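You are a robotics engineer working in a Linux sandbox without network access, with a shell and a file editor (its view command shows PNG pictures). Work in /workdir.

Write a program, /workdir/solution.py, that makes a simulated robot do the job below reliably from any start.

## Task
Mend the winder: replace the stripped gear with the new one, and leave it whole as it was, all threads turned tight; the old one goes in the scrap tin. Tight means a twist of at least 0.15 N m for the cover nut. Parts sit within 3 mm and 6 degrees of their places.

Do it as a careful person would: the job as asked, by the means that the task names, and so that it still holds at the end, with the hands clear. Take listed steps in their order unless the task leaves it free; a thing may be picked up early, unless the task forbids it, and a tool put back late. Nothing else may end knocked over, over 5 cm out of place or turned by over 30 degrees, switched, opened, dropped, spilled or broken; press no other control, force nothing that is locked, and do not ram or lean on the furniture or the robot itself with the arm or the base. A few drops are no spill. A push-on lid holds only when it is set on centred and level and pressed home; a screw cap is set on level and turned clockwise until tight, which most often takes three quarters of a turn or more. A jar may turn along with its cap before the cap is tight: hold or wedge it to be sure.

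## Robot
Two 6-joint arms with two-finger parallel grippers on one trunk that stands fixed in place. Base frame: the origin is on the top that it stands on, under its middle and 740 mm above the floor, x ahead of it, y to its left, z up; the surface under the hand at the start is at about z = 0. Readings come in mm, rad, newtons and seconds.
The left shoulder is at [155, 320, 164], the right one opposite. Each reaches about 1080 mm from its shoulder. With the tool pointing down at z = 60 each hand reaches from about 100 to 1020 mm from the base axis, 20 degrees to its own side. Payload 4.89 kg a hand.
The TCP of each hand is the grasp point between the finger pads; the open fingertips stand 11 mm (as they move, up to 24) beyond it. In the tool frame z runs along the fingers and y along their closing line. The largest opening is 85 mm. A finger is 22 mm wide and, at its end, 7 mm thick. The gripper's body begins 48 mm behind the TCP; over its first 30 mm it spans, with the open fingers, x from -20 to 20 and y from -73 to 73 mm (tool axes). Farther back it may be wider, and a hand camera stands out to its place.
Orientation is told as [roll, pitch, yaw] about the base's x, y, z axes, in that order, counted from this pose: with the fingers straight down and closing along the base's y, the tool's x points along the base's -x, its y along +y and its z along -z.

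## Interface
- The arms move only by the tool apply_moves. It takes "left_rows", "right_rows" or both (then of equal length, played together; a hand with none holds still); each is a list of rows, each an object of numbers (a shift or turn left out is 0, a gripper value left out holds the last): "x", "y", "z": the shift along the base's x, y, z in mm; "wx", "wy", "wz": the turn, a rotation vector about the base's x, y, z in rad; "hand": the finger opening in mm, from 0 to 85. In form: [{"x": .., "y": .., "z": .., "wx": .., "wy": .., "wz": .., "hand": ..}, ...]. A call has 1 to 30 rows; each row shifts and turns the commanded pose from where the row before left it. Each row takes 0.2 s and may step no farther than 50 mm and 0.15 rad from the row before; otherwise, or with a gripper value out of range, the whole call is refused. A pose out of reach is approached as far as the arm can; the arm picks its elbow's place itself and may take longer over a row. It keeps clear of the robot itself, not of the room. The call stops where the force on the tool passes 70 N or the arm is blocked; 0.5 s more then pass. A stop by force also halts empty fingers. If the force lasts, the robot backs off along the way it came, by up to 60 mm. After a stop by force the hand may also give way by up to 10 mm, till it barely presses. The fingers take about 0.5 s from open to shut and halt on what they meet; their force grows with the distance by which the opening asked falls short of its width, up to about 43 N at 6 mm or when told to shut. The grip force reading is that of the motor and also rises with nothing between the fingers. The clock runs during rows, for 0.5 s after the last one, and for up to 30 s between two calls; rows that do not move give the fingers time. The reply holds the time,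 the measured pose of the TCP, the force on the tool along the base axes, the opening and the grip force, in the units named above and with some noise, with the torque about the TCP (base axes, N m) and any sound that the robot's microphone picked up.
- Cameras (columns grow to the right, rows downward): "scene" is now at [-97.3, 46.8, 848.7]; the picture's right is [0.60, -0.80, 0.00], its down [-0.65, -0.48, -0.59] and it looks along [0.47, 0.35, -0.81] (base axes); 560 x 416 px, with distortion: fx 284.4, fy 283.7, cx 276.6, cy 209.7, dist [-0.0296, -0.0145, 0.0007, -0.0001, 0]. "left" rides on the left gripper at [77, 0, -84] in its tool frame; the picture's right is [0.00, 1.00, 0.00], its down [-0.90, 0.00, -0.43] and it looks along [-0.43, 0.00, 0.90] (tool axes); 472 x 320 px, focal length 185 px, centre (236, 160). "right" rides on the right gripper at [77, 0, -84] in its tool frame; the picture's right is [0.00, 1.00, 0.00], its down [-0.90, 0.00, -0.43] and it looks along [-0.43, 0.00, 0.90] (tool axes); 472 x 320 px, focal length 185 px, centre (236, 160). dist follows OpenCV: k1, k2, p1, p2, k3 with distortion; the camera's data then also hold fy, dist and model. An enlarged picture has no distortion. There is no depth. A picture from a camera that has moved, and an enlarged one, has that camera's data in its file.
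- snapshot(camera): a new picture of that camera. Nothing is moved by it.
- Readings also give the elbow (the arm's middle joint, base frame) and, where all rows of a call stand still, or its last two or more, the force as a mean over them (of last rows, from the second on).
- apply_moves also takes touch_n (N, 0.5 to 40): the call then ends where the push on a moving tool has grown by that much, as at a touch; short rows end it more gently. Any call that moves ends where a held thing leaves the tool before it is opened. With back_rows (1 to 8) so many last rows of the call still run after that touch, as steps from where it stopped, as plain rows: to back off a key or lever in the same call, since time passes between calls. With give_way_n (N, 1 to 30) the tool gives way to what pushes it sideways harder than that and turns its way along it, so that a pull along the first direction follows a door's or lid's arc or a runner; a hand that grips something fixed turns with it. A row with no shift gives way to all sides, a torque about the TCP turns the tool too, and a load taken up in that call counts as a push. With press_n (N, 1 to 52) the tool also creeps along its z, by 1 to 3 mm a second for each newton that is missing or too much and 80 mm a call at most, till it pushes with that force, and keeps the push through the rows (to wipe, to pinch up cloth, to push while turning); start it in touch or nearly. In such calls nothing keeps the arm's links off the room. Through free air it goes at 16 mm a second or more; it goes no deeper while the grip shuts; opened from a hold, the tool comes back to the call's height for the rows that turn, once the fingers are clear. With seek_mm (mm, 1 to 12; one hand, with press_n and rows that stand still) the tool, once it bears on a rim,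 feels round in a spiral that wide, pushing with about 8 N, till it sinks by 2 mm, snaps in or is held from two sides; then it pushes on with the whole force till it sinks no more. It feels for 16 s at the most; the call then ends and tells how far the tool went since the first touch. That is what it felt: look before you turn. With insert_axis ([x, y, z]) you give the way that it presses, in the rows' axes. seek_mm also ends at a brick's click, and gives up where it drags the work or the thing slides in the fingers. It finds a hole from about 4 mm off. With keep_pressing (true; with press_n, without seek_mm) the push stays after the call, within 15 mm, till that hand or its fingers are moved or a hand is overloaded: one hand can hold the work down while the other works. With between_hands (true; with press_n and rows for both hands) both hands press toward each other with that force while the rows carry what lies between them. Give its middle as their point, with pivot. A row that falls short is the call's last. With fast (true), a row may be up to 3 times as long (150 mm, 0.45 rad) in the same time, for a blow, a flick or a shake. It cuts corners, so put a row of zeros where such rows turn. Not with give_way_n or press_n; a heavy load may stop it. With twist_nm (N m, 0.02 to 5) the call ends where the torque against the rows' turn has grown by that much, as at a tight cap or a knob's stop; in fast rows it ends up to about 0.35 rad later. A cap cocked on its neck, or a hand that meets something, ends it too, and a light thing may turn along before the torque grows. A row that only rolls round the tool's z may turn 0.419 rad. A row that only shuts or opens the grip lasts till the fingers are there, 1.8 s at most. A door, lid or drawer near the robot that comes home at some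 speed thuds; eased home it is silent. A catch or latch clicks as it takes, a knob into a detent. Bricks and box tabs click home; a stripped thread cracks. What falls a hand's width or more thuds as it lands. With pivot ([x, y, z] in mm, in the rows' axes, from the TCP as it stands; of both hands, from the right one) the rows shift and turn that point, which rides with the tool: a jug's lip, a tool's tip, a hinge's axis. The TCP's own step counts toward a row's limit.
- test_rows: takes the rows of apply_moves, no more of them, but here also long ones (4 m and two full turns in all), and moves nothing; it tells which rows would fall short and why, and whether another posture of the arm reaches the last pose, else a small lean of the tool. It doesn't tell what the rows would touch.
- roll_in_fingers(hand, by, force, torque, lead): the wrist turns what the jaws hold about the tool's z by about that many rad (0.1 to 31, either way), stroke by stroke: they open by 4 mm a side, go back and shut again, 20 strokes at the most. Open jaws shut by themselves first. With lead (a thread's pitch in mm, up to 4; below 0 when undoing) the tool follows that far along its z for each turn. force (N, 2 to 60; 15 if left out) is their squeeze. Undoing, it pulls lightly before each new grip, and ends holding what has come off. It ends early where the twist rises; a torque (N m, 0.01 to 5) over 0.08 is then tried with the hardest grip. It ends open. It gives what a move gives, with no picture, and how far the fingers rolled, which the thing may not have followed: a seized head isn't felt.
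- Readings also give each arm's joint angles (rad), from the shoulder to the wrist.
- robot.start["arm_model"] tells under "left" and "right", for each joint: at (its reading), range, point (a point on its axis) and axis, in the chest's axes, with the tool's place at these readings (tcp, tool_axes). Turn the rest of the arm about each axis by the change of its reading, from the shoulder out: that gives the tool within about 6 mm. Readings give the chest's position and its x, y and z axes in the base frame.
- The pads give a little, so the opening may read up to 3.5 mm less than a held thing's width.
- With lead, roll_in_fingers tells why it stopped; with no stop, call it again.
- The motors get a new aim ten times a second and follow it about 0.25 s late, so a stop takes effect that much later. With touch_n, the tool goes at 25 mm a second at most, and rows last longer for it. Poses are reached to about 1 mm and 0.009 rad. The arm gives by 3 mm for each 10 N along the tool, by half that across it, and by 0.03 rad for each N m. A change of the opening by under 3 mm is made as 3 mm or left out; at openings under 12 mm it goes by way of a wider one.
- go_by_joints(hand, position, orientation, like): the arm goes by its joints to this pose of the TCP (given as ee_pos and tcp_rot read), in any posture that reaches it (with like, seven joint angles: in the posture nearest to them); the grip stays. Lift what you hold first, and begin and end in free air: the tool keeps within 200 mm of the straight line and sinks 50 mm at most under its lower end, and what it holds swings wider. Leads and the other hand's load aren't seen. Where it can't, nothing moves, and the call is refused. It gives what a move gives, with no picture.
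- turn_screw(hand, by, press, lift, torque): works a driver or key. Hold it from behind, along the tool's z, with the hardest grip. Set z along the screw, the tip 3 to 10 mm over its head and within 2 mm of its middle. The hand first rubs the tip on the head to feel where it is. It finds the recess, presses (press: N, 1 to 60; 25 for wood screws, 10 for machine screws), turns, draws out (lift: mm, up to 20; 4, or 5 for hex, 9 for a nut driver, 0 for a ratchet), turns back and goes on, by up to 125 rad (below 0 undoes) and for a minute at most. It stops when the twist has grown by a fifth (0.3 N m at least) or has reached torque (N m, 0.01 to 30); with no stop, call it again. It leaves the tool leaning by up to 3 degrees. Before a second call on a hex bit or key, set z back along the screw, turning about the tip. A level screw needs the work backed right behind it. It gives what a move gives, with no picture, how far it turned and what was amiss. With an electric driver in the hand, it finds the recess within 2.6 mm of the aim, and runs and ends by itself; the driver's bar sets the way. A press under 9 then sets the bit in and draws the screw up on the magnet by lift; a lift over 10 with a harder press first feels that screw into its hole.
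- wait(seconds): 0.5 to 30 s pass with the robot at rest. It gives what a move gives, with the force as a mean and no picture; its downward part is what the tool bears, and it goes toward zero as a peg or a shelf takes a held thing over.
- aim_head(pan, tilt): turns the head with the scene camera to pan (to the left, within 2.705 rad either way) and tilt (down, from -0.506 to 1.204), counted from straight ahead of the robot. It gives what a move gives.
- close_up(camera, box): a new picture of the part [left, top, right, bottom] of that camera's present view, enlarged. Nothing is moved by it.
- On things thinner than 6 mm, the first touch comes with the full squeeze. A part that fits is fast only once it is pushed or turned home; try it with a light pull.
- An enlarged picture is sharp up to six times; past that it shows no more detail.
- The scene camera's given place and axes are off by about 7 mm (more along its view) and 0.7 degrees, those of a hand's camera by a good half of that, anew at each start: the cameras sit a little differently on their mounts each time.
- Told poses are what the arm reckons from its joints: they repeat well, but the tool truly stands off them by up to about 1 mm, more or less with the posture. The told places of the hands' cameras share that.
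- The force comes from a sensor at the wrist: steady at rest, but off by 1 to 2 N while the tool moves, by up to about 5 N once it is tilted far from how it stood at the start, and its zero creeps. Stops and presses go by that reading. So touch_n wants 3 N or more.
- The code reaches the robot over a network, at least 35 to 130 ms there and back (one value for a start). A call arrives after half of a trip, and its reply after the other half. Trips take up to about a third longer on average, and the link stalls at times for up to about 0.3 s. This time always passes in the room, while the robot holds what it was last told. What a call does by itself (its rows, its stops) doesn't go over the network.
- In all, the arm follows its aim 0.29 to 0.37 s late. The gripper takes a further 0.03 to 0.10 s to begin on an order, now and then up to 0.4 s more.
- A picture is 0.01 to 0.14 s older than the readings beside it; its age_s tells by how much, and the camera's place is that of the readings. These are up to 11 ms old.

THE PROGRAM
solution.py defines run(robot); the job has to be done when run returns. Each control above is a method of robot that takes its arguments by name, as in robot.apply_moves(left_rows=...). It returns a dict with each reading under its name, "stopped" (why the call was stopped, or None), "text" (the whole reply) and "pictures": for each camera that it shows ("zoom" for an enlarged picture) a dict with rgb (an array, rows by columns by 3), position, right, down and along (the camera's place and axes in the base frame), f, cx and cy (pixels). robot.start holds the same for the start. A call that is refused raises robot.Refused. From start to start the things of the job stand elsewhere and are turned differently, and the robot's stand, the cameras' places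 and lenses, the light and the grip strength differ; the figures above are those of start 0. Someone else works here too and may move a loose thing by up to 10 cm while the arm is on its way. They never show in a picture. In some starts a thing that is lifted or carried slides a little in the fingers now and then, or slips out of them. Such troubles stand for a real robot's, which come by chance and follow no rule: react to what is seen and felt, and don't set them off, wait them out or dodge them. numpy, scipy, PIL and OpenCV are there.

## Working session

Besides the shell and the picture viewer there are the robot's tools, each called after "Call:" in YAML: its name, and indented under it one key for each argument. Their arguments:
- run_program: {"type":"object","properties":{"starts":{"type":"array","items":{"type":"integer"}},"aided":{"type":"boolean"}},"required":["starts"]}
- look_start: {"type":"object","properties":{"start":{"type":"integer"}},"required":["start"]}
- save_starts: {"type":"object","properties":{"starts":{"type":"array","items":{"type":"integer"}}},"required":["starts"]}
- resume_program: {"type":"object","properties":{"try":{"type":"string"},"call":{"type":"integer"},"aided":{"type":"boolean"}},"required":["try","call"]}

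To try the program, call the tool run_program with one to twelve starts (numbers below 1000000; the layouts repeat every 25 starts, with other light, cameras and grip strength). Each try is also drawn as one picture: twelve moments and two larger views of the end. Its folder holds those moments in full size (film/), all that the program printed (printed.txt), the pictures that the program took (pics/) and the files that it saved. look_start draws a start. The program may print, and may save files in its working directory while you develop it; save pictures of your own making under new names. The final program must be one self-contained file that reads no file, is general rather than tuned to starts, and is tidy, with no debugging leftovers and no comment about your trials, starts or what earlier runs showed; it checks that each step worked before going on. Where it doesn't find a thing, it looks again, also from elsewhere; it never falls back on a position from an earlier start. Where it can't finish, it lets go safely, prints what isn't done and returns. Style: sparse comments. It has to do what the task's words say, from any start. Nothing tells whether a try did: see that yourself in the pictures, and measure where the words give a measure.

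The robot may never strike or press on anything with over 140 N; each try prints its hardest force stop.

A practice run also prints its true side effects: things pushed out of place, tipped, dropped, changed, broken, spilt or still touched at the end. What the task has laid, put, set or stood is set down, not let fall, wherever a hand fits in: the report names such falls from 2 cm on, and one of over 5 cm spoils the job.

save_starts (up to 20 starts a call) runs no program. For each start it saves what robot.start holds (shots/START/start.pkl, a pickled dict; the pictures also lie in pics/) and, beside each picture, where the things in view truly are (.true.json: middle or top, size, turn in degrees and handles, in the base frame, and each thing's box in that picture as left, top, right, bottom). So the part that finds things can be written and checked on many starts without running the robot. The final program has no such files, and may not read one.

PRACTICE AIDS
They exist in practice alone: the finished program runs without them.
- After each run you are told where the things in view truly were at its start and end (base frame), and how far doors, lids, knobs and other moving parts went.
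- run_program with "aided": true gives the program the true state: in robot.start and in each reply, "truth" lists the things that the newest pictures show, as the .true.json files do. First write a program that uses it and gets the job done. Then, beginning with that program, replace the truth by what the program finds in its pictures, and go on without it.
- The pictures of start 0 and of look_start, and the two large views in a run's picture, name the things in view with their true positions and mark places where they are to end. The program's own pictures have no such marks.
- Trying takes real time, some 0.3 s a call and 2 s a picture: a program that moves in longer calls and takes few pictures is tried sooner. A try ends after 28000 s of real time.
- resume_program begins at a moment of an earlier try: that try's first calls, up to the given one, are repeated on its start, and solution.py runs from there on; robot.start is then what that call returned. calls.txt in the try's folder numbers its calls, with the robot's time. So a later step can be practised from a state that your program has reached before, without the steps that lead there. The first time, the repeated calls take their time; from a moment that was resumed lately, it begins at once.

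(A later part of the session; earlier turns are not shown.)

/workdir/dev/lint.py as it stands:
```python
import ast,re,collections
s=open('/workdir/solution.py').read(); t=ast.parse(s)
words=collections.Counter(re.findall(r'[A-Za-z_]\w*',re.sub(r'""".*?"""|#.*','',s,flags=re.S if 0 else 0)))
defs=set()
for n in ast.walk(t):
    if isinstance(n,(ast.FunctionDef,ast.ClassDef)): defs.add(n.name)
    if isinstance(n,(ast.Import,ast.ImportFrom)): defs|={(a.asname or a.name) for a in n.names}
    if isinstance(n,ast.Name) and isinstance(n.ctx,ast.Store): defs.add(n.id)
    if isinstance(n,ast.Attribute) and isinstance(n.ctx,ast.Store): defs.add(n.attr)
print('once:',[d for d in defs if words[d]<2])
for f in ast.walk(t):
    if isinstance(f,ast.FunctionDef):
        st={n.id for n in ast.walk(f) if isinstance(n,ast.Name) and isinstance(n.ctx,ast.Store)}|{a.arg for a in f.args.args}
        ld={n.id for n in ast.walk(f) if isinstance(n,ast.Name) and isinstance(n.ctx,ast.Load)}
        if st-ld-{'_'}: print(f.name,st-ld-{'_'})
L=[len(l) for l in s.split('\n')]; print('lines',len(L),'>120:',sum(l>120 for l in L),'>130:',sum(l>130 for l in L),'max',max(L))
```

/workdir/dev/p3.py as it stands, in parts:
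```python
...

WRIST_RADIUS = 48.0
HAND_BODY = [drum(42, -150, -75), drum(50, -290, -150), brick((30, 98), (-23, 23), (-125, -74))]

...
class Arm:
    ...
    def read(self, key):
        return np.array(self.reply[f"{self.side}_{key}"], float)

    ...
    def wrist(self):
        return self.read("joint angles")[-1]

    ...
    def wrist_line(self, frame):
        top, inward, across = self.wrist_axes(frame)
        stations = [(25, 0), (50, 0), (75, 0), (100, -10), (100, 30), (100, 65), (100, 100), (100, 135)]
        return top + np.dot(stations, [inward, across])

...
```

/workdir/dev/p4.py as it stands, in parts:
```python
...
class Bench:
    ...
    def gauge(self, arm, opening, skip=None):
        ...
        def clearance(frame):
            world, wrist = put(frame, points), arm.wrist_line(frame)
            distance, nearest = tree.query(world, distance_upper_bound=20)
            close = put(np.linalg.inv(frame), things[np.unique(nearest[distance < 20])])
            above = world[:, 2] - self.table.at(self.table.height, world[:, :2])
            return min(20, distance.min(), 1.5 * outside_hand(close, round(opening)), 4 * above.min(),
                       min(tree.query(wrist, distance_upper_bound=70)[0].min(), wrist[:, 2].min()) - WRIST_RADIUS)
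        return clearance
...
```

```bash
cd /workdir/dev && cat p5.py
```

```text
# The job

LEAD = PITCH / (2 * math.pi)
THREAD = 6.7
LIGHT_GRIP, FREE_GRIP = 23.0, 34.0
TIGHT = 0.3
TRIES = 8


class Mender(Bench):
    def grasps(self, part):
        """(cost, hand pose) for the ways to grip the part from above."""
        frame, seated = part.frame, self.seated(part)
        yaw = -QUARTER if part is self.core else QUARTER
        if part.round and part is not self.core:
            yaw = (yaw + yaw_of(self.winder.frame) if seated else yaw_of(self.hand.aim)) - yaw_of(frame)
        turns = np.arange(-5, 7) * math.pi / 6 if part.round else (0.0, math.pi)
        for by in (0.0,) if seated and part is self.core else turns:
            for pitch in (0.0,) if seated else (0.0, 0.15, -0.15, 0.3, -0.3, 0.45, -0.45):
                tips = frame @ flat(*part.pinch + UP * 7 * abs(math.sin(pitch)), yaw + by) @ tipped(pitch)
                cost = (3.0 if part is self.core else 0.3) * abs(by)
                yield cost, tips @ flat(-4 * np.sign(pitch), 0, fingertip(part.width))

    @staticmethod
    def stand(part, local, gap):
        """Cost and hand pose for setting a part that is held like this down at the origin, as upright as can be."""
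        options = []
        for rest in part.rests:
            at = part.resting(rest) @ np.linalg.inv(local)
            low = put(at, hand_points(round(gap)))[:, 2].min()
            cost = 8 * rest + 2.5 * tilt_of(at) ** 2 + 0.3 * max(0, 5 - low)
            options.append((cost + 50 * (tilt_of(at) > 1.1 or low < 1.5), at))
        return min(options, key=first)

    def cross_grasps(self, part, frame, waist):
        """(cost, hand pose, part's frame) for the ways to grip a fallen part so that it can be turned upward."""
        (level, gap, heading), tilt = waist, tilt_of(frame)
        bearings, rolls = [math.atan2(frame[1, 2], frame[0, 2])], (0.0, -0.35, 0.35)
        if math.sin(tilt) < 0.25:
            tilt, bearings, rolls = round(tilt / math.pi) * math.pi, np.arange(8) * math.pi / 4, (0.0,)
        lying = tipped(tilt) @ pose(-UP * level)
        floor = put(lying, part.points)[:, 2].min()
        for roll, lean, half in itertools.product(rolls, np.linspace(-1.05, 1.05, 15), (0, math.pi)):
            spin, options = pose(axes=turn(lying[:3, 2] * roll)), []
            for depth, side in itertools.product((8, 4, 1), (0, -4, 4, -8, 8)):
                at = flat(0, 0, 0, heading) @ tipped(lean) @ flat(0, 0, 0, half) @ flat(side, 0, fingertip(gap) - depth)
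                low = put(spin @ at, hand_points(round(gap)))[:, 2].min() - floor
                cost = self.stand(part, np.linalg.inv(at) @ lying, gap)[0] + 3 / depth + (side / 5) ** 2 + 6 * abs(roll)
                options.append((cost + 0.3 * max(0, 5 - low) + 50 * (low < 1.5), at))
            cost, at = min(options, key=first)
            for bearing in bearings if cost < 50 else ():
                around = flat(*put(frame, UP * level), bearing) @ spin
                yield cost, around @ at, around @ lying

    def pick_up(self, part):
        """Gets hold of a part that lies awry, and lifts it."""
        frame, tilt = part.frame, tilt_of(part.frame)
        rise = part.cloud[:, 2].max() - put(frame, part.pinch)[2] + 30
        ways = [(part.width, [(*grasp, frame) for grasp in self.grasps(part)])] * (tilt < 0.6 or not part.waists)
        ways += [(waist.gap, list(self.cross_grasps(part, frame, waist)))
                 for waist in part.waists if not waist.heading or abs(tilt - QUARTER) < 0.4]
        for (width, options), spare in itertools.product(ways, (20, 10)):
            goals = [(cost + self.dice.random() * (0.5 + 4 * len(part.misses)), goal) for cost, goal, _ in options]
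            with contextlib.suppress(Snag):
                goal = self.approach(goals, rise, min(85.0, width + spare), part)
                break
        else:
            self.nudge(part)
            raise Snag(f"the fingers could not get at the {part.name}")
        part.place(next(lying for _, other, lying in options if other is goal))
        part.misses.append(frame)
        self.close_on(part, goal, width)
        self.hold(part)
        if self.hand.feel(10, 8):
            self.drag(part, 14, touch_n=10)
        self.lift_off(part, 20)
        part.misses.clear()

    def drag(self, part, by, **options):
        """Moves the hand level, away from whatever stands closest beside the part."""
        cloud, things = part.cloud, self.things(part)
        things = things[things[:, 2] > cloud[:, 2].min() + 4]
        distance = cKDTree(cloud).query(things)[0]
        away = np.exp((distance.min() - distance) / 4) @ (cloud.mean(0) - things)[:, :2]
        x, y = away / np.linalg.norm(away) * 2
        self.hand.play([{"x": x, "y": y}] * round(by / 2), **options)

    def nudge(self, part):
        """Draws a part that is hemmed in toward the open, with the shut fingertips on its top."""
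        cloud = part.cloud
        top = cloud[cloud[:, 2] > cloud[:, 2].max() - 2].mean(0)
        goals = [(self.dice.random() + 9 * abs(lean), flat(*top, yaw) @ tipped(lean) @ flat(0, 0, fingertip(0)))
                 for yaw in np.arange(12) * math.pi / 6 for lean in (0.0, 0.4, -0.4)]
        self.approach(goals, 12, 0, part)
        part.lost = True
        if self.hand.feel(-20):
            self.drag(part, 30, press_n=4)

    def recover(self, part):
        """Finds the part if it is lost, and stands it on the table if it lies awry."""
        for _ in range(6):
            if part.lost:
                self.locate(part)
            if not part.awry:
                return
            self.pick_up(part)
            self.park(part)
        raise Snag(f"the {part.name} does not stay upright")

    def line_up(self, part):
        """Brings the open fingers over the part and watches that it is really there; returns the grip's pose."""
        rise = part.height - part.pinch[2] + 12
        for _ in range(4):
            self.recover(part)
            frame = part.frame
            goal = self.approach(self.grasps(part), rise, part.width + 20, part)
            for _ in range(2):
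                if not self.sight(part):
                    self.locate(part)
                    break
                shift = apart(part.frame, frame)
                goal = (pose((part.frame - frame)[:3, 3]) if part.round else part.frame @ np.linalg.inv(frame)) @ goal
                frame = part.frame
                if shift > 8:
                    break
                self.hand.settle(raised(goal, rise))
                self.hand.play([STILL])
            else:
                if shift < 1:
                    return goal
        part.lost = True
        raise Snag(f"the {part.name} did not stay put")

    def close_on(self, part, goal, width):
        hand = self.hand
        hand.settle(raised(goal, hand.aim[2, 3] - goal[2, 3]))
        if hand.feel(goal[2, 3] - hand.aim[2, 3], 5):
            if hand.frame[2, 3] > goal[2, 3] + 4:
                part.lost = True
                raise Snag(f"the fingers met something over the {part.name}")
            goal = raised(goal, hand.frame[2, 3] - goal[2, 3] + 3)
        hand.settle(goal)
        hand.grip(0)
        if abs(hand.gap - width) > 3:
            part.lost = True
            raise Snag(f"the fingers did not get the {part.name}")

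    def hold(self, part):
        """Notes that the part now rides in the fingers, which have centred it between them."""
        part.place(part.frame, self.hand)
        part.local[1, 3] -= put(part.local, part.pinch)[1]
        self.hand.load = part

    def check_hold(self, part):
        """Measures how the part lies in the fingers, for it may have slid."""
        view = self.look(part.cloud)
        hand = view.tool @ FLIP
        centre = pose(put(part.local, part.pinch))
        offset = np.linalg.inv(centre) @ part.local
        form = moved(part.held_form or part.form, offset)
        spin = 0.3 if part in self.nuts else 0 if part.round else 0.04
        sinks = np.arange(0, part.slack * 1.3, 4) if part is self.core else (0,)
        slides = list(itertools.product((0, 2.5, -2.5, 5, -5), sinks))
        twists = (0, 0.21, -0.21) if part in self.nuts else (0,)
        for sink, shifts, bound, least in ((0.1, [(0, 0)], 1.0, 0.55), (2.0, slides, part.slack + 11, 0.45)):
            starts = [hand @ centre @ flat(x, 0, -z, by) for x, z in shifts for by in twists]
            spread = [3, 0.4, sink, 0.003, 0.02, spin]
            tries = [fit(form, start, [view], spread, (2.5, 2, 1.5, 1, 1)) for start in starts]
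            frame, share, _ = max(tries, key=lambda t: t[1] - 0.01 * min(10, apart(t[0], hand @ centre)))
            if share > least and apart(frame, hand @ centre) < bound:
                part.local = np.linalg.inv(hand) @ frame @ offset
                return True
        return False

    def take(self, part):
        """Gets the part into the fingers, off its seat if it is there, and lifts it."""
        goal, seated = self.line_up(part), self.seated(part)
        if seated and part in self.nuts:
            self.unscrew(part, goal)
        else:
            self.close_on(part, goal, part.width)
            if seated and part is self.core:
                self.pull_core()
            else:
                self.hold(part)
        self.lift_off(part, max(1.0, part.seat[2, 3] + part.entry + 10 - part.frame[2, 3]) if seated else 20)

    def lift_off(self, part, by):
        if self.hand.feel(by, 8):
            self.let_go()
            part.lost = True
            raise Snag(f"the {part.name} is stuck")

    def fetch(self, part):
        """Takes the part with a fresh and level grip."""
        if self.hand.load:
            self.park(part)
            part.lost = True
        self.take(part)
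        if tilt_of(part.local) > 0.1:
            self.park(part)
            self.take(part)

    def pull_core(self):
        """Pulls the core off while the right hand holds the winder down by the cover's tab."""
        hand, helper = self.hand, self.helper
        grip = np.linalg.inv(hand.frame) @ self.core.frame
        press = self.cover.frame @ pose((0, -4, 27), turn((0.72, 0, 0))) @ flat(0, 0, fingertip(0))
        back = raised(press, 12) @ flat(0, 0, 90)
        self.approach([(0, back)], opening=0, arm=helper)
        try:
            helper.move([raised(press, 12)], step=30)
            if not helper.feel(-18, 5):
                raise Snag("the right hand did not find the cover's tab")
            helper.play([{"z": -5.0}, STILL], free=False)
            start = hand.frame[2, 3]
            for _ in range(6):
                up, down = [{"z": 2.0}] * 2, [{"z": -1.2}] * 2
                reply = self.robot.apply_moves(left_rows=up, right_rows=down)
                hand.follow(reply, up, False), helper.follow(reply, down, False)
                if "pop" in reply["text"] or (hand.frame[2, 3] > start + 6 and abs(hand.read("force")[2]) < 4):
                    break
                if reply["stopped"]:
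                    raise Snag("the core does not come off")
            else:
                raise Snag("the core does not come off")
            self.core.on, self.core.local, hand.load = hand, grip, self.core
        finally:
            if hand.load is None:
                hand.relax()
                hand.grip(self.core.width + 14)
            helper.play([{"z": max(0.0, raised(press, 12)[2, 3] - helper.aim[2, 3])}], free=False)
            helper.move([back], step=30)
            self.approach([(0, HELPER_REST)], arm=helper)

    def sweep(self, goal):
        """The wrist readings between which the hand can roll at this pose."""
        hand, now = self.hand, self.hand.wrist_at(goal)
        inward = (hand.foot - goal[:2, 3]) / np.linalg.norm(hand.foot - goal[:2, 3])
        goal, ends = pose(goal[:3, 3] + (*inward * 4, 0), goal[:3, :3]), []
        for way in (-1, 1):
            whole = hand.wrist_limit - 0.03 - way * now
            for span in np.arange(whole, 0, -0.25):
                n = math.ceil(span / 0.25)
                if hand.can_reach([goal @ flat(0, 0, 0, way * span * k / n) for k in range(n + 1)]):
                    ends.append(now + way * (span if span == whole else span - 0.1))
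                    break
            else:
                ends.append(now)
        if ends[1] - ends[0] < 0.8:
            raise Snag("the wrist has no room to turn the nut")
        return ends

    def roll(self, to, opening=None, lead=0.0, step=0.41, **options):
        """Rolls the wrist to a reading, following the thread by `lead`; returns the angle and whether it stopped."""
        before = self.hand.wrist
        n = max(1, math.ceil(abs(to - before) / step))
        rows = [{"wz": float(to - before) / n, "z": float(to - before) / n * lead}] * n
        stopped = self.hand.play([{"hand": opening}] * (opening is not None) + rows, free=not lead, **options)
        return self.hand.wrist - before, stopped

    def unscrew(self, nut, goal):
        hand = self.hand
        low, high = self.sweep(goal)
        self.roll(low)
        self.close_on(nut, pose(goal[:3, 3], turn(UP * yaw_of(hand.aim))), nut.width)
        stiff = True
        while nut.local[2, 3] < nut.seat[2, 3] + THREAD + 3:
            angle, stopped = self.roll(high, 0 if stiff else LIGHT_GRIP, LEAD)
            if stopped or abs(hand.gap - nut.width) > 3:
                raise Snag("the nut did not turn")
            nut.local = raised(nut.local, angle * LEAD)
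            stiff = abs(hand.read("moment")[2]) > 0.12
            if nut.local[2, 3] > nut.seat[2, 3] + THREAD - 2.5:
                grip = np.linalg.inv(hand.frame) @ nut.frame
                if not hand.feel(5, 5, free=False):
                    nut.on, nut.local, hand.load = hand, flat(*grip[:3, 3], math.pi / 10), nut
                    hand.grip(0)
                    return
            self.roll(low, FREE_GRIP)
        raise Snag("the nut does not come off")

    def let_go(self, on=None):
        hand, part = self.hand, self.hand.load
        part.place(part.frame, on)
        hand.load = None
        hand.grip(min(85.0, hand.gap + 14))
        hand.lift(part.cloud[:, 2].max() + 38 - hand.frame[2, 3])

    def set_down(self, part, goal, floor):
        """Lowers the part from over the goal till it bears, and lets go if that is on the floor."""
        touched, limit = self.hand.feel(goal[2, 3] - self.hand.aim[2, 3] - 10), floor + 12
        if part.cloud[:, 2].min() > limit and not self.check_hold(part):
            limit += part.slack
        if not touched or part.cloud[:, 2].min() > limit:
            self.table.rule_out(part.frame[:2, 3])
            raise Snag(f"the {part.name} did not come to stand")
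        self.let_go()
        part.place(flat(*part.frame[:2, 3], floor, yaw_of(part.frame)))
        part.fallen = False

    def parking(self, part, radius):
        """Free places on the table for the part, near the hand and well within its reach."""
        steps = np.arange(-400, 401, 20.0)
        spots = np.stack(np.meshgrid(steps, steps), -1).reshape(-1, 2) + self.winder.frame[:2, 3]
        things = self.things(part)
        tall = things[things[:, 2] > 60]
        gap, tall_gap = (cKDTree(points[:, :2]).query(spots)[0] - radius for points in (things, tall))
        reach = np.linalg.norm(spots - self.hand.foot, axis=1)
        usable = (self.table.at(self.table.room, spots) > radius + 10) & (gap > 25)
        usable &= (reach > 290) & (reach < 640) & (spots[:, 0] > 130)
        cost = np.linalg.norm(spots - self.hand.aim[:2, 3], axis=1) / 100
        cost += np.maximum(0, 50 - gap) / 15 + np.maximum(0, 80 - tall_gap) / 30
        if part is self.core:
            cost += np.maximum(0, 90 - gap) / 30
        order = [i for i in np.argsort(cost) if usable[i]]
        return [(cost[i], spots[i]) for i in order[:12] + order[12:100:8]]

    def park(self, part):
        """Sets the held part down on a free place; it counts as lost till it is seen to stand there."""
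        crosswise = tilt_of(part.local) > 0.6
        if not crosswise:
            self.check_hold(part)
        poses, radius = [self.stand(part, part.local, self.hand.gap)[1]], part.radius
        lying = poses[0] @ part.local
        if tilt_of(lying) > 0.1:
            regrips = self.cross_grasps(part, lying, part.waists[0])
            poses, radius = poses + [min(regrips, key=lambda grasp: grasp[0] + 4 * tilt_of(grasp[1]))[1]], part.span
        yaw = yaw_of(self.hand.aim) - yaw_of(poses[0])
        goals = [(cost + 0.3 * abs(by), *(flat(*spot, 0, yaw + by) @ at for at in poses))
                 for cost, spot in self.parking(part, radius) for by in np.arange(-3, 4 + crosswise) * math.pi / 4]
        self.set_down(part, self.approach(goals, 16), 0.0)
        part.lost = crosswise or not self.sight(part)

    def clear_away(self, part):
        while part.on is not None or part.lost or part.awry:
            if self.hand.load:
                self.park(part)
            self.recover(part)
            if part.on is not None:
                self.take(part)

    def scrap(self):
        gear, hand = self.old, self.hand
        if gear.lost:
            self.locate(gear)
        if not hand.load and self.in_tin(gear) and not gear.fallen:
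            return
        gear.fallen = False
        self.fetch(gear)
        self.check_hold(gear)
        for _ in range(4):
            tin, goals = self.tin.frame, []
            out = (tin[:2, 3] - hand.foot) / np.linalg.norm(tin[:2, 3] - hand.foot)
            for lean, shift in [(0.0, 0), *itertools.product((0.15, 0.3, 0.45), (0, 8))]:
                for by in np.arange(-3, 5) * math.pi / 4:
                    axes = turn((-out[1] * lean, out[0] * lean, 0)) @ turn(UP * (yaw_of(gear.frame) + by))
                    at = pose((*tin[:2, 3] + out * shift, 4 - (gear.points @ axes[2]).min()), axes)
                    goals.append((0.7 * (lean > 0) + 0.08 * shift, at @ np.linalg.inv(gear.local)))
            goal = self.approach(goals, 36)
            if all(self.sight(self.tin) and hand.play([STILL] * 2) is False for _ in range(2)):
                if apart(tin, self.tin.frame) < 6:
                    break
            else:
                self.locate(self.tin)
        else:
            raise Snag("the tin did not stay put")
        self.set_down(gear, goal, 4.0)
        gear.place(gear.frame, self.tin)
        gear.lost = not self.sight(gear)
        if gear.lost or not self.in_tin(gear):
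            raise Snag("the stripped gear is not seen in the tin")

    def sink(self, part, level):
        """Lowers the held part, easing it past the tip of a pin; tells whether it bears with the hand under `level`."""
        hand = self.hand
        for _ in range(4):
            if not hand.feel(min(level - 9 - hand.frame[2, 3], -3), free=False):
                raise Snag(f"the {part.name} met nothing at its place")
            height = hand.frame[2, 3]
            if height < level:
                return True
            hand.push(6, 6, 1.0)
            if hand.frame[2, 3] > height - 1.5:
                break
        return hand.frame[2, 3] < level

    def offer(self, part, goal, slack):
        """Lowers the held part onto its pin till it bears within `slack` of the goal; each miss rules a spot out."""
        hand, height = self.hand, part.entry + 4
        steps = np.arange(-4, 4.1, 0.25)
        across = np.stack(np.meshgrid(steps, steps, 0.0), -1)[:, :, 0]
        spots, chance = put(goal, across), (1 + (across[..., 0] / 1.6) ** 2 + (across[..., 1] / 1.1) ** 2) ** -3
        for tries in range(10):
            spot = spots.reshape(-1, 3)[np.argmax(cv2.GaussianBlur(chance, (0, 0), 2))]
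            hand.move([pose(spot + UP * height, goal[:3, :3])])
            if self.sink(part, goal[2, 3] + slack + 0.25 * tries):
                return
            chance *= 1 - 0.9 * np.exp(-np.sum((spots - hand.frame[:3, 3])[..., :2] ** 2, -1) / 0.6)
            height = hand.frame[2, 3] - goal[2, 3] + 3
            hand.play([{"z": 2.0}], free=False)
        raise Snag(f"the {part.name} did not go onto its place")

    def hover(self, part):
        """Holds the part over the winder, as it is seen to stand; returns the seat, turned to suit the hand."""
        winder = self.winder
        for _ in range(4):
            turns = np.arange(-5, 7) * math.pi / 6 if part.round else [0.0]
            usual = QUARTER + yaw_of(part.local) if part.round and part is not self.core else 0.0
            seats = [part.seat @ flat(0, 0, 0, usual + by) for by in turns]
            goals = [winder.frame @ seat @ np.linalg.inv(part.local) for seat in seats]
            goal = self.approach(zip(np.abs(turns) * (6.0 if part is self.core else 0.5), goals), part.entry + 10)
            before = winder.frame
            if not self.sight(winder):
                self.locate(winder)
            elif apart(before, winder.frame) < 5:
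                return winder.frame @ next(seat for seat, other in zip(seats, goals) if other is goal)
        raise Snag("the winder did not stay put")

    def bring(self, part):
        """Holds the part over its seat, with a second grip if the first is in doubt; returns the pose that seats it."""
        for _ in range(2):
            self.fetch(part)
            seat = self.hover(part)
            if self.check_hold(part):
                break
        return seat @ np.linalg.inv(part.local)

    def lay_in(self, part):
        if part.lost:
            self.locate(part)
        if part.on is not self.winder or apart(part.local, part.seat) > 2.5:
            self.offer(part, self.bring(part), 3.0)
            self.let_go(self.winder)
        self.confirm(part)

    def confirm(self, part):
        part.on, part.local, part.lost = self.winder, part.seat @ flat(0, 0, 0, yaw_of(part.local) * part.round), False
        if not self.sight(part) or apart(part.local, part.seat) > 2.5:
            part.lost = True
            raise Snag(f"the {part.name} is not on its seat")

    def screw_on(self, nut):
        hand = self.hand
        goal = self.bring(nut)
        low, high = self.sweep(goal)
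        axis = flat(*put(goal, nut.local[:3, 3]))

        def turned(frame, by):
            return axis @ flat(0, 0, by * LEAD, by) @ np.linalg.inv(axis) @ frame

        angle, _ = self.roll(high)
        self.offer(nut, raised(turned(goal, angle), -angle * LEAD), THREAD + 1.2)
        hand.play([{"z": -1.5}], free=False)
        span = min(high - low, 3.5)
        hand.play(rows_along([turned(hand.aim, -span * t) for t in np.linspace(0, 1, 26)]), free=False)
        if not hand.feel(4, 5, free=False):
            raise Snag("the nut did not catch its thread")
        nut.place(nut.frame, self.winder)
        hand.load, total = None, span
        while total < THREAD / LEAD + 12:
            hand.grip(FREE_GRIP)
            hand.settle(pose((*axis[:2, 3], hand.aim[2, 3]), turn(UP * yaw_of(hand.aim))))
            self.roll(high)
            nearly_down = total + high - low > THREAD / LEAD - 4
            angle, stopped = self.roll(low, LIGHT_GRIP, LEAD, 0.21 if nearly_down else 0.41, twist_nm=0.2)
            total -= angle
            if stopped or hand.read("moment")[2] > 0.15:
                break
        nut.local[2, 3] = nut.seat[2, 3] + max(0.0, THREAD - total * LEAD)
        self.tighten(low, high)
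        hand.grip(FREE_GRIP + 6)
        hand.lift(30)
        if total < THREAD / LEAD - 8:
            raise Snag("the nut jammed before it was down")
        self.confirm(nut)

    def tighten(self, low, high):
        hand = self.hand
        for _ in range(4):
            self.roll(min(high, max(hand.wrist, low + 2.0)), FREE_GRIP)
            zero = hand.read("moment")[2]
            hand.grip(0)
            while hand.wrist > low + 0.1:
                twist = hand.read("moment")[2] - zero
                if twist >= TIGHT:
                    return
                by = -0.05 if twist > 0.12 else -0.1
                hand.play([{"wz": by, "z": by * LEAD}, STILL, STILL], free=False)
        raise Snag("the nut does not get tight")

    def push_core_on(self):
        """Pushes the core home by its sides or, if that is not enough, by its top."""
        hand, core = self.hand, self.core
        self.offer(core, self.bring(core), 6.0)
        snapped = hand.push(34, 9, 2.5)
        self.let_go(self.winder)
        if not snapped:
            hand.move([pose(core.frame[:3, 3] + UP * (core.height + 36), turn(UP * yaw_of(hand.aim)))], 16)
            snapped = hand.feel(-24) and hand.push(52, 10, 2.5)
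            hand.lift(20)
            hand.grip(core.width + 14)
        self.confirm(core)
        if not snapped:
            raise Snag("the core did not snap in")

    def inspect(self):
        self.look_down_on(self.cover.frame[:3, 3], 190, QUARTER)
        for part in (self.cover, *self.nuts, self.core):
            self.confirm(part)

    def regroup(self):
        """Gets the hands free after a step went wrong."""
        hand = self.hand
        hand.relax()
        if not hand.load:
            hand.grip(min(85.0, max(hand.gap + 10, 40.0)))
        hand.feel(min(80.0, max(1.0, SAFE_HEIGHT - hand.aim[2, 3])), 10)
        if apart(self.helper.frame, HELPER_REST) > 20:
            self.rest_helper()

    def attempt(self, step, *args):
        for tries in range(TRIES):
            try:
                if tries:
                    self.regroup()
                return step(*args)
            except (Snag, self.robot.Refused) as snag:
                print(f"Setback: {snag}.")
                if tries == TRIES - 1 or isinstance(snag, Missing):
                    raise

    def withdraw(self):
        """Sets down whatever is still held, on a free place or else right below, and takes the hand away."""
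        hand = self.hand
        with contextlib.suppress(Snag, self.robot.Refused):
            self.regroup()
            if hand.load:
                self.park(hand.load)
        with contextlib.suppress(Snag, self.robot.Refused):
            if hand.load and hand.feel(-hand.aim[2, 3]):
                self.let_go()
            hand.lift(60)

    def steps(self):
        far, near = self.nuts
        return [("look over the bench", self.survey), ("take the core off", self.clear_away, self.core),
                ("take the first nut off", self.clear_away, far), ("take the second nut off", self.clear_away, near),
                ("take the cover off", self.clear_away, self.cover), ("put the old gear in the tin", self.scrap),
                ("fit the new gear", self.lay_in, self.new), ("put the cover on", self.lay_in, self.cover),
                ("tighten the first nut", self.screw_on, near), ("tighten the second nut", self.screw_on, far),
                ("push the core on", self.push_core_on), ("check the winder", self.inspect)]


def run(robot):
    mender = Mender(robot)
    steps = mender.steps()
    try:
        while steps:
            mender.attempt(*steps[0][1:])
            steps.pop(0)
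        print("The winder is mended.")
    except (Snag, robot.Refused) as snag:
        print(f"Stopped, because {snag}. Not done: " + "; ".join(step[0] for step in steps) + ".")
    mender.withdraw()
```

View /workdir/runs/023_start73/z.png

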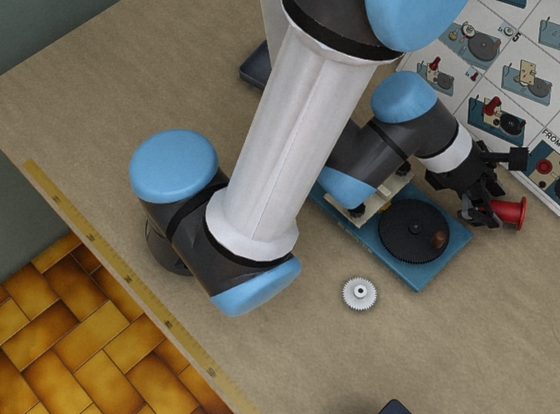

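```bash
cd /workdir/dev && tail -n 60 p3.py; cat t19.py; cat build.py
```

```text
        for r in rows:
            shift, spin = [r.get(k, 0) for k in "xyz"], [r.get(k, 0) for k in ("wx", "wy", "wz")]
            self.aim = pose(self.aim[:3, 3] + shift, turn(spin) @ self.aim[:3, :3])
        error = np.array(list(row(self.aim, self.frame).values()))
        astray = free and (np.linalg.norm(error[:3]) > 3 or np.linalg.norm(error[3:]) > 0.03)
        share = 1.0 if reply["stopped"] or astray else 0.5 if free else 0.0
        self.aim = pose(self.aim[:3, 3] + share * error[:3], turn(share * error[3:]) @ self.aim[:3, :3])
        if self.load and (self.gap < 7 or "left the tool" in (reply["stopped"] or "")):
            part, self.load = self.load, None
            part.place(part.frame)
            part.lost = part.fallen = True
            raise Snag(f"the {part.name} left the fingers")
        return bool(reply["stopped"])

    def move(self, stops, opening=None, step=48.0):
        rows = rows_along(self.path(stops, min(step, 28.0) if self.load else step)) + [STILL]
        if opening is not None:
            rows[0] = dict(rows[0], hand=opening)
        if self.play(rows) or apart(self.frame, stops[-1]) > 6:
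            raise Snag(f"the {self.side} arm did not get where it was sent")

    def relax(self):
        """Takes the push off whatever the hand bears on."""
        self.play([row(self.aim, self.frame), STILL], free=False)

    def lift(self, by, step=25.0):
        self.move([raised(self.aim, by)], step=step)

    def settle(self, goal, within=0.9):
        """Takes up what is left of the way by the measured pose."""
        for _ in range(3):
            error = row(self.frame, goal)
            askew = np.linalg.norm([error[k] for k in ("wx", "wy", "wz")])
            if apart(self.frame, goal) > 8 or askew > 0.1:
                self.move([goal], step=25.0)
            elif askew > 0.014:
                self.play([error, STILL])
            elif math.hypot(error["x"], error["y"]) > within or abs(error["z"]) > 2:
                self.play([{k: error[k] for k in "xyz"}, STILL])
            else:
                return

    def feel(self, rise, force=4.0, free=True):
        """Goes straight up or down till it meets something; tells whether it did."""
        n = math.ceil(abs(rise) / 4)
        return self.play([{"z": rise / n}] * n, free, touch_n=force)

    def push(self, force, steps, step):
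        """Pushes down by steps, giving way sideways, up to this force; tells whether something snapped in."""
        for _ in range(steps):
            fx, fy, fz = self.read("force")
            if fz > force or "snap" in self.reply["text"]:
                break
            self.play([{"x": 0.12 * fx, "y": 0.12 * fy, "z": -step}, STILL], free=False)
        snapped = "snap" in self.reply["text"]
        self.relax()
        return snapped

    def grip(self, opening):
        self.play([{"hand": opening}], free=False)
from lv import *
OFF={3:(0,0,11),4:(0,17.4,11.5),5:(0,0,10),6:(0,0,10),7:(0,0,39)}
class Fake:
    class Refused(Exception): pass
    def __init__(s):
        s.start=pickle.load(open('/workdir/shots/0/start.pkl','rb')); s.r=dict(s.start); s.w=30; s.n=0
    def test_rows(s,**k): return {'text':'every row is in reach'}
    def apply_moves(s,left_rows=None,**k):
        r=dict(s.r); arm=s.m.hand; f=arm.frame
        for q in left_rows:
            f=pose(f[:3,3]+[q.get(a,0) for a in 'xyz'],turn([q.get(a,0) for a in('wx','wy','wz')])@f[:3,:3])
            if 'hand' in q: r['left_finger_gap']=q['hand'] or s.w
        j=list(r['left_joint angles']); j[-1]=arm.wrist_at(f); r['left_joint angles']=j
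        r['left_ee_pos']=f[:3,3]; r['left_tcp_rot']=Rotation.from_matrix(f[:3,:3]).as_euler('xyz'); r['text']=''
        r['stopped']='touch' if k.get('touch_n') and arm.load and left_rows[0]['z']<0 else None
        s.r=r; return r
st=state('016_start25',3)
for d in drops(eval(sys.argv[1])):
    c=np.array(d['true']['centre'],float)
    if c[2]<0 or len(d['zoom'])<3: continue
    r=Fake(); m=r.m=Mender(r); p=m.parts[d['part']]; m.table=Table.__new__(Table); m.table.__dict__=dict(st['table']); m.table.points=m.table.points[:1]+500; m.table.height=np.zeros_like(m.table.room)
    for q,f in zip(m.parts,d['frames']): q.local=f
    p.place(flat(*d['last'])); p.lost=True; m.hand.move([flat(300,100,300)])
    def around(point,height,points=None):
        if points is None: return d['wide'][:3]
        return d['zoom'][:3]
    m.look_around=around; m.sight=lambda *a:False; m.check_hold=lambda *a:False
    t0=time.time()
    try:
        m.locate(p); out='err %s t%.0f/%d awry %d'%((put(p.frame,OFF[d['part']])-c).round(1),np.degrees(tilt_of(p.frame)),d['true']['tilt'],p.awry); t1=time.time()
        if p.awry:
            _c=m.close_on; m.close_on=lambda p,g,w:(setattr(r,'w',w),_c(p,g,w))
            m.pick_up(p); a=m.hand.frame; out+=' pick lean %.0f'%np.degrees(tilt_of(a)); loc=p.local
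            at=m.stand(p,loc,r.w); m.park(p); out+=' place lean %.0f tilt %.0f grip %s'%(np.degrees(tilt_of(at[1])),np.degrees(tilt_of(at[1]@loc)),put(loc,p.middle).round(1))
    except Snag as s: out='SNAG %s'%s; t1=time.time()
    print(d['tag'],out,'%.0fs %.0fs'%(t1-t0,time.time()-t1),flush=True)
import sys
src=''.join(open(f'/workdir/dev/p{i}.py').read() for i in range(1,6))
open('/workdir/dev/sol.py','w').write(src)
if len(sys.argv)>1:
    src+='\nOPT=dict(%s)\n'%(','.join(sys.argv[2:]))+open('/workdir/dev/'+sys.argv[1]).read()
open('/workdir/solution.py','w').write(src)
compile(src,'solution.py','exec'); print(len(src.splitlines()),'lines')
```

```bash
cd /workdir/dev && cat ed.py && python3 - <<'E'
import re
p=open('p3.py').read()
p=p.replace("WRIST_RADIUS = 48.0\n","WRIST_STATIONS = [(25, 0), (50, 0), (75, 0), (100, -10), (100, 30), (100, 65), (100, 100), (100, 135)]\nWRIST_RADII = np.array([48, 48, 48, 50, 55, 70, 84, 84])\n")
p=p.replace("""        stations = [(25, 0), (50, 0), (75, 0), (100, -10), (100, 30), (100, 65), (100, 100), (100, 135)]
        return top + np.dot(stations, [inward, across])""","""        return top + np.dot(WRIST_STATIONS, [inward, across])""")
open('p3.py','w').write(p)
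p=open('p4.py').read()
p=p.replace("""                       min(tree.query(wrist, distance_upper_bound=70)[0].min(), wrist[:, 2].min()) - WRIST_RADIUS)""","""                       np.min(np.minimum(tree.query(wrist, distance_upper_bound=105)[0], wrist[:, 2]) - WRIST_RADII))""")
open('p4.py','w').write(p)
E
grep -n "WRIST_RAD" *.py; python3 build.py; (time python3 t19.py "(7,)") > /tmp/t19_7.txt 2>&1 & (time python3 t19.py "(5,6)") > /tmp/t19_56.txt 2>&1 & (time python3 t19.py "(2,3,4)") > /tmp/t19_23.txt 2>&1; wait; cat /tmp/t19_7.txt /tmp/t19_56.txt /tmp/t19_23.txt; nproc
```

```text
def sub(path, old, new, count=1):
    path='/workdir/dev/'+path
    s=open(path).read()
    assert s.count(old)>=1, (path, old[:60])
    open(path,'w').write(s.replace(old,new,count))
def block(path, a, b, new):
    path='/workdir/dev/'+path
    s=open(path).read(); i=s.index(a); j=s.index(b,i+1) if b else len(s)
    open(path,'w').write(s[:i]+new+s[j:])
p3.py:40:WRIST_RADII = np.array([48, 48, 48, 50, 55, 70, 84, 84])
p4.py:108:                       np.min(np.minimum(tree.query(wrist, distance_upper_bound=105)[0], wrist[:, 2]) - WRIST_RADII))
sol.py:625:WRIST_RADIUS = 48.0
sol.py:892:                       min(tree.query(wrist, distance_upper_bound=70)[0].min(), wrist[:, 2].min()) - WRIST_RADIUS)
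1666 lines
50:7 err [ 0.3 -1.1 -0.8] t127/127 awry 1 pick lean 17 place lean 9 tilt 101 grip [ -1.9  -0.  -14.6] 5s 2s
51:7 err [0.3 0.5 0.2] t1/0 awry 1 pick lean 8 place lean 9 tilt 0 grip [  2.7   0.  -14.3] 3s 1s
53:7 err [ 1.  -0.4  0.2] t101/100 awry 1 pick lean 43 place lean 58 tilt 0 grip [ -1.7  -0.  -16.3] 4s 2s
55:7 err [ 1.8 -0.1  0.2] t101/100 awry 1 pick lean 43 place lean 58 tilt 0 grip [ -1.7  -0.  -16.3] 2s 2s
56:7 err [0.1 0.9 0.2] t101/101 awry 1 pick lean 43 place lean 58 tilt 0 grip [ -1.7   0.  -16.3] 2s 2s
58:7 err [ 0.3 -1.5 -1.1] t101/101 awry 1 pick lean 43 place lean 58 tilt 0 grip [ -1.7   0.  -16.3] 4s 2s
61:7 err [-0.7  0.7  0.2] t101/100 awry 1 pick lean 43 place lean 58 tilt 0 grip [ -1.7   0.  -16.3] 3s 2s
65:7 err [-0.1 -1.   0.2] t101/101 awry 1 pick lean 52 place lean 49 tilt 0 grip [ -1.5  -0.  -16.6] 2s 2s
66:7 err [ 0.7 -0.5 -0.6] t23/23 awry 1 pick lean 21 place lean 17 tilt 0 grip [ -1.7  -0.  -15.6] 5s 1s
68:7 err [-1.1  0.2  0. ] t0/0 awry 0 3s 0s
70:7 err [-0.1  0.5  0.1] t125/126 awry 1 pick lean 19 place lean 16 tilt 101 grip [  1.8   0.  -14.4] 4s 2s

real	0m57.824s
user	0m36.922s
sys	0m1.100s
50:5 err [ 0.7  0.2 -0. ] t180/180 awry 1 pick lean 60 place lean 30 tilt 90 grip [  5.4  -0.  -21.3] 12s 2s
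50:6 SNAG the nut was not found 44s 0s
51:5 err [ 0.1 -0.5  0. ] t0/0 awry 0 7s 0s
51:6 err [ 0.3 -1.   0.5] t90/90 awry 1 pick lean 34 place lean 56 tilt 0 grip [  2.5  -0.  -21.5] 5s 1s
53:5 err [0.9 0.8 0. ] t180/180 awry 1 pick lean 60 place lean 30 tilt 90 grip [  5.4   0.  -21.3] 7s 1s
53:6 err [0.6 0.7 0.5] t0/1 awry 1 pick lean 0 place lean 0 tilt 0 grip [  0.   -0.  -18.3] 6s 1s
55:5 err [ 0.9 -0.1  0.5] t90/90 awry 1 pick lean 52 place lean 38 tilt 0 grip [ -1.9   0.  -22.2] 5s 1s
55:6 err [ 0.8 -0.4  0. ] t180/180 awry 1 pick lean 60 place lean 30 tilt 90 grip [  5.4   0.  -21.3] 12s 2s
56:5 err [0.9 2.2 0. ] t180/180 awry 1 pick lean 60 place lean 30 tilt 90 grip [  5.4  -0.  -21.3] 12s 1s
61:5 err [ 0.1 -0.   0.5] t90/90 awry 1 pick lean 62 place lean 30 tilt 0 grip [  6.5  -0.  -25.4] 6s 2s
61:6 err [-0.8 -0.3  0.5] t90/90 awry 1 pick lean 17 place lean 57 tilt 50 grip [  2.9   0.  -18.9] 7s 2s
62:5 err [0.6 0.2 0.4] t50/53 awry 1 pick lean 15 place lean 50 tilt 0 grip [  6.3  -0.  -21.7] 9s 1s
62:6 err [1.1 0.9 0.6] t0/1 awry 1 pick lean 0 place lean 0 tilt 0 grip [ -0.    0.  -18.3] 7s 1s
65:5 err [-0.4 -0.5 -0.8] t90/90 awry 1 pick lean 0 place lean 40 tilt 50 grip [ -3.    0.  -19.8] 8s 2s
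66:5 err [0.2 0.5 0. ] t180/180 awry 1 pick lean 60 place lean 30 tilt 90 grip [  5.4  -0.  -21.3] 8s 1s
68:5 err [0.6 1.8 0.5] t90/90 awry 1 pick lean 52 place lean 38 tilt 0 grip [ -1.9  -0.  -22.2] 7s 1s
68:6 err [0.6 1.1 0.4] t50/47 awry 1 pick lean 26 place lean 24 tilt 0 grip [ -1.2  -0.  -22.5] 4s 1s
70:5 err [0.3 1.  0.5] t90/90 awry 1 pick lean 34 place lean 56 tilt 0 grip [  2.5   0.  -21.5] 6s 1s

real	3m18.486s
user	2m56.330s
sys	0m2.209s
50:3 err [ 0.2  0.1 -0.1] t1/1 awry 1 pick lean 1 place lean 0 tilt 0 grip [ -0.   -0.  -26.2] 11s 1s
51:3 err [ 0.4 -0.4 -0. ] t1/0 awry 1 pick lean 1 place lean 0 tilt 0 grip [ -0.    0.  -26.2] 10s 1s
51:4 err [ 0.2  0.2 -0.6] t21/21 awry 1 pick lean 5 place lean 26 tilt 0 grip [ 26.3  -0.  -14.2] 5s 1s
53:3 err [ 1.1 -0.1 -0.3] t1/1 awry 1 pick lean 1 place lean 0 tilt 0 grip [ -0.    0.  -26.2] 10s 1s
55:3 err [ 1.3 -0.6  0.2] t13/14 awry 1 pick lean 10 place lean 17 tilt 0 grip [ -5.2  -0.  -28.1] 10s 1s
55:4 err [ 0.5 -0.9  0.1] t24/24 awry 1 pick lean 2 place lean 26 tilt 0 grip [ 26.3  -0.  -14.2] 5s 0s
58:3 err [-0.4 -0.3 -0.3] t1/0 awry 1 pick lean 8 place lean 9 tilt 0 grip [  4.5  -0.  -27.2] 7s 1s
61:3 err [-0.1  0.1 -0.1] t22/23 awry 1 pick lean 4 place lean 26 tilt 0 grip [ -6.2   0.  -28.8] 6s 1s
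61:4 err [ 0.1 -0.1 -0.7] t23/23 awry 1 pick lean 2 place lean 26 tilt 0 grip [ 26.3   0.  -14.2] 3s 0s
62:3 err [1.1 0.  0.1] t5/5 awry 1 pick lean 5 place lean 0 tilt 0 grip [  0.    0.  -26.2] 7s 1s
66:3 err [ 0.1 -0.1  0.1] t16/17 awry 1 pick lean 10 place lean 17 tilt 0 grip [ -5.2  -0.  -28.1] 6s 1s
66:4 err [ 0.3  0.6 -0.5] t21/21 awry 1 pick lean 4 place lean 26 tilt 0 grip [ 26.3  -0.  -14.2] 3s 0s
68:3 SNAG the new gear was not found 44s 0s
68:4 err [1.3 1.2 0.5] t27/26 awry 1 pick lean 1 place lean 26 tilt 0 grip [ 26.3   0.  -14.2] 4s 0s

real	2m26.223s
user	2m3.924s
sys	0m1.655s
2
```

```bash
cd /workdir/dev && python3 build.py && python3 lint.py; awk 'length>120' ../solution.py | wc -l; cp -r /workdir/dev /workdir/dev_bak_024
```

```text
1666 lines
once: ['run']
lines 1667 >120: 0 >130: 0 max 120
0
```

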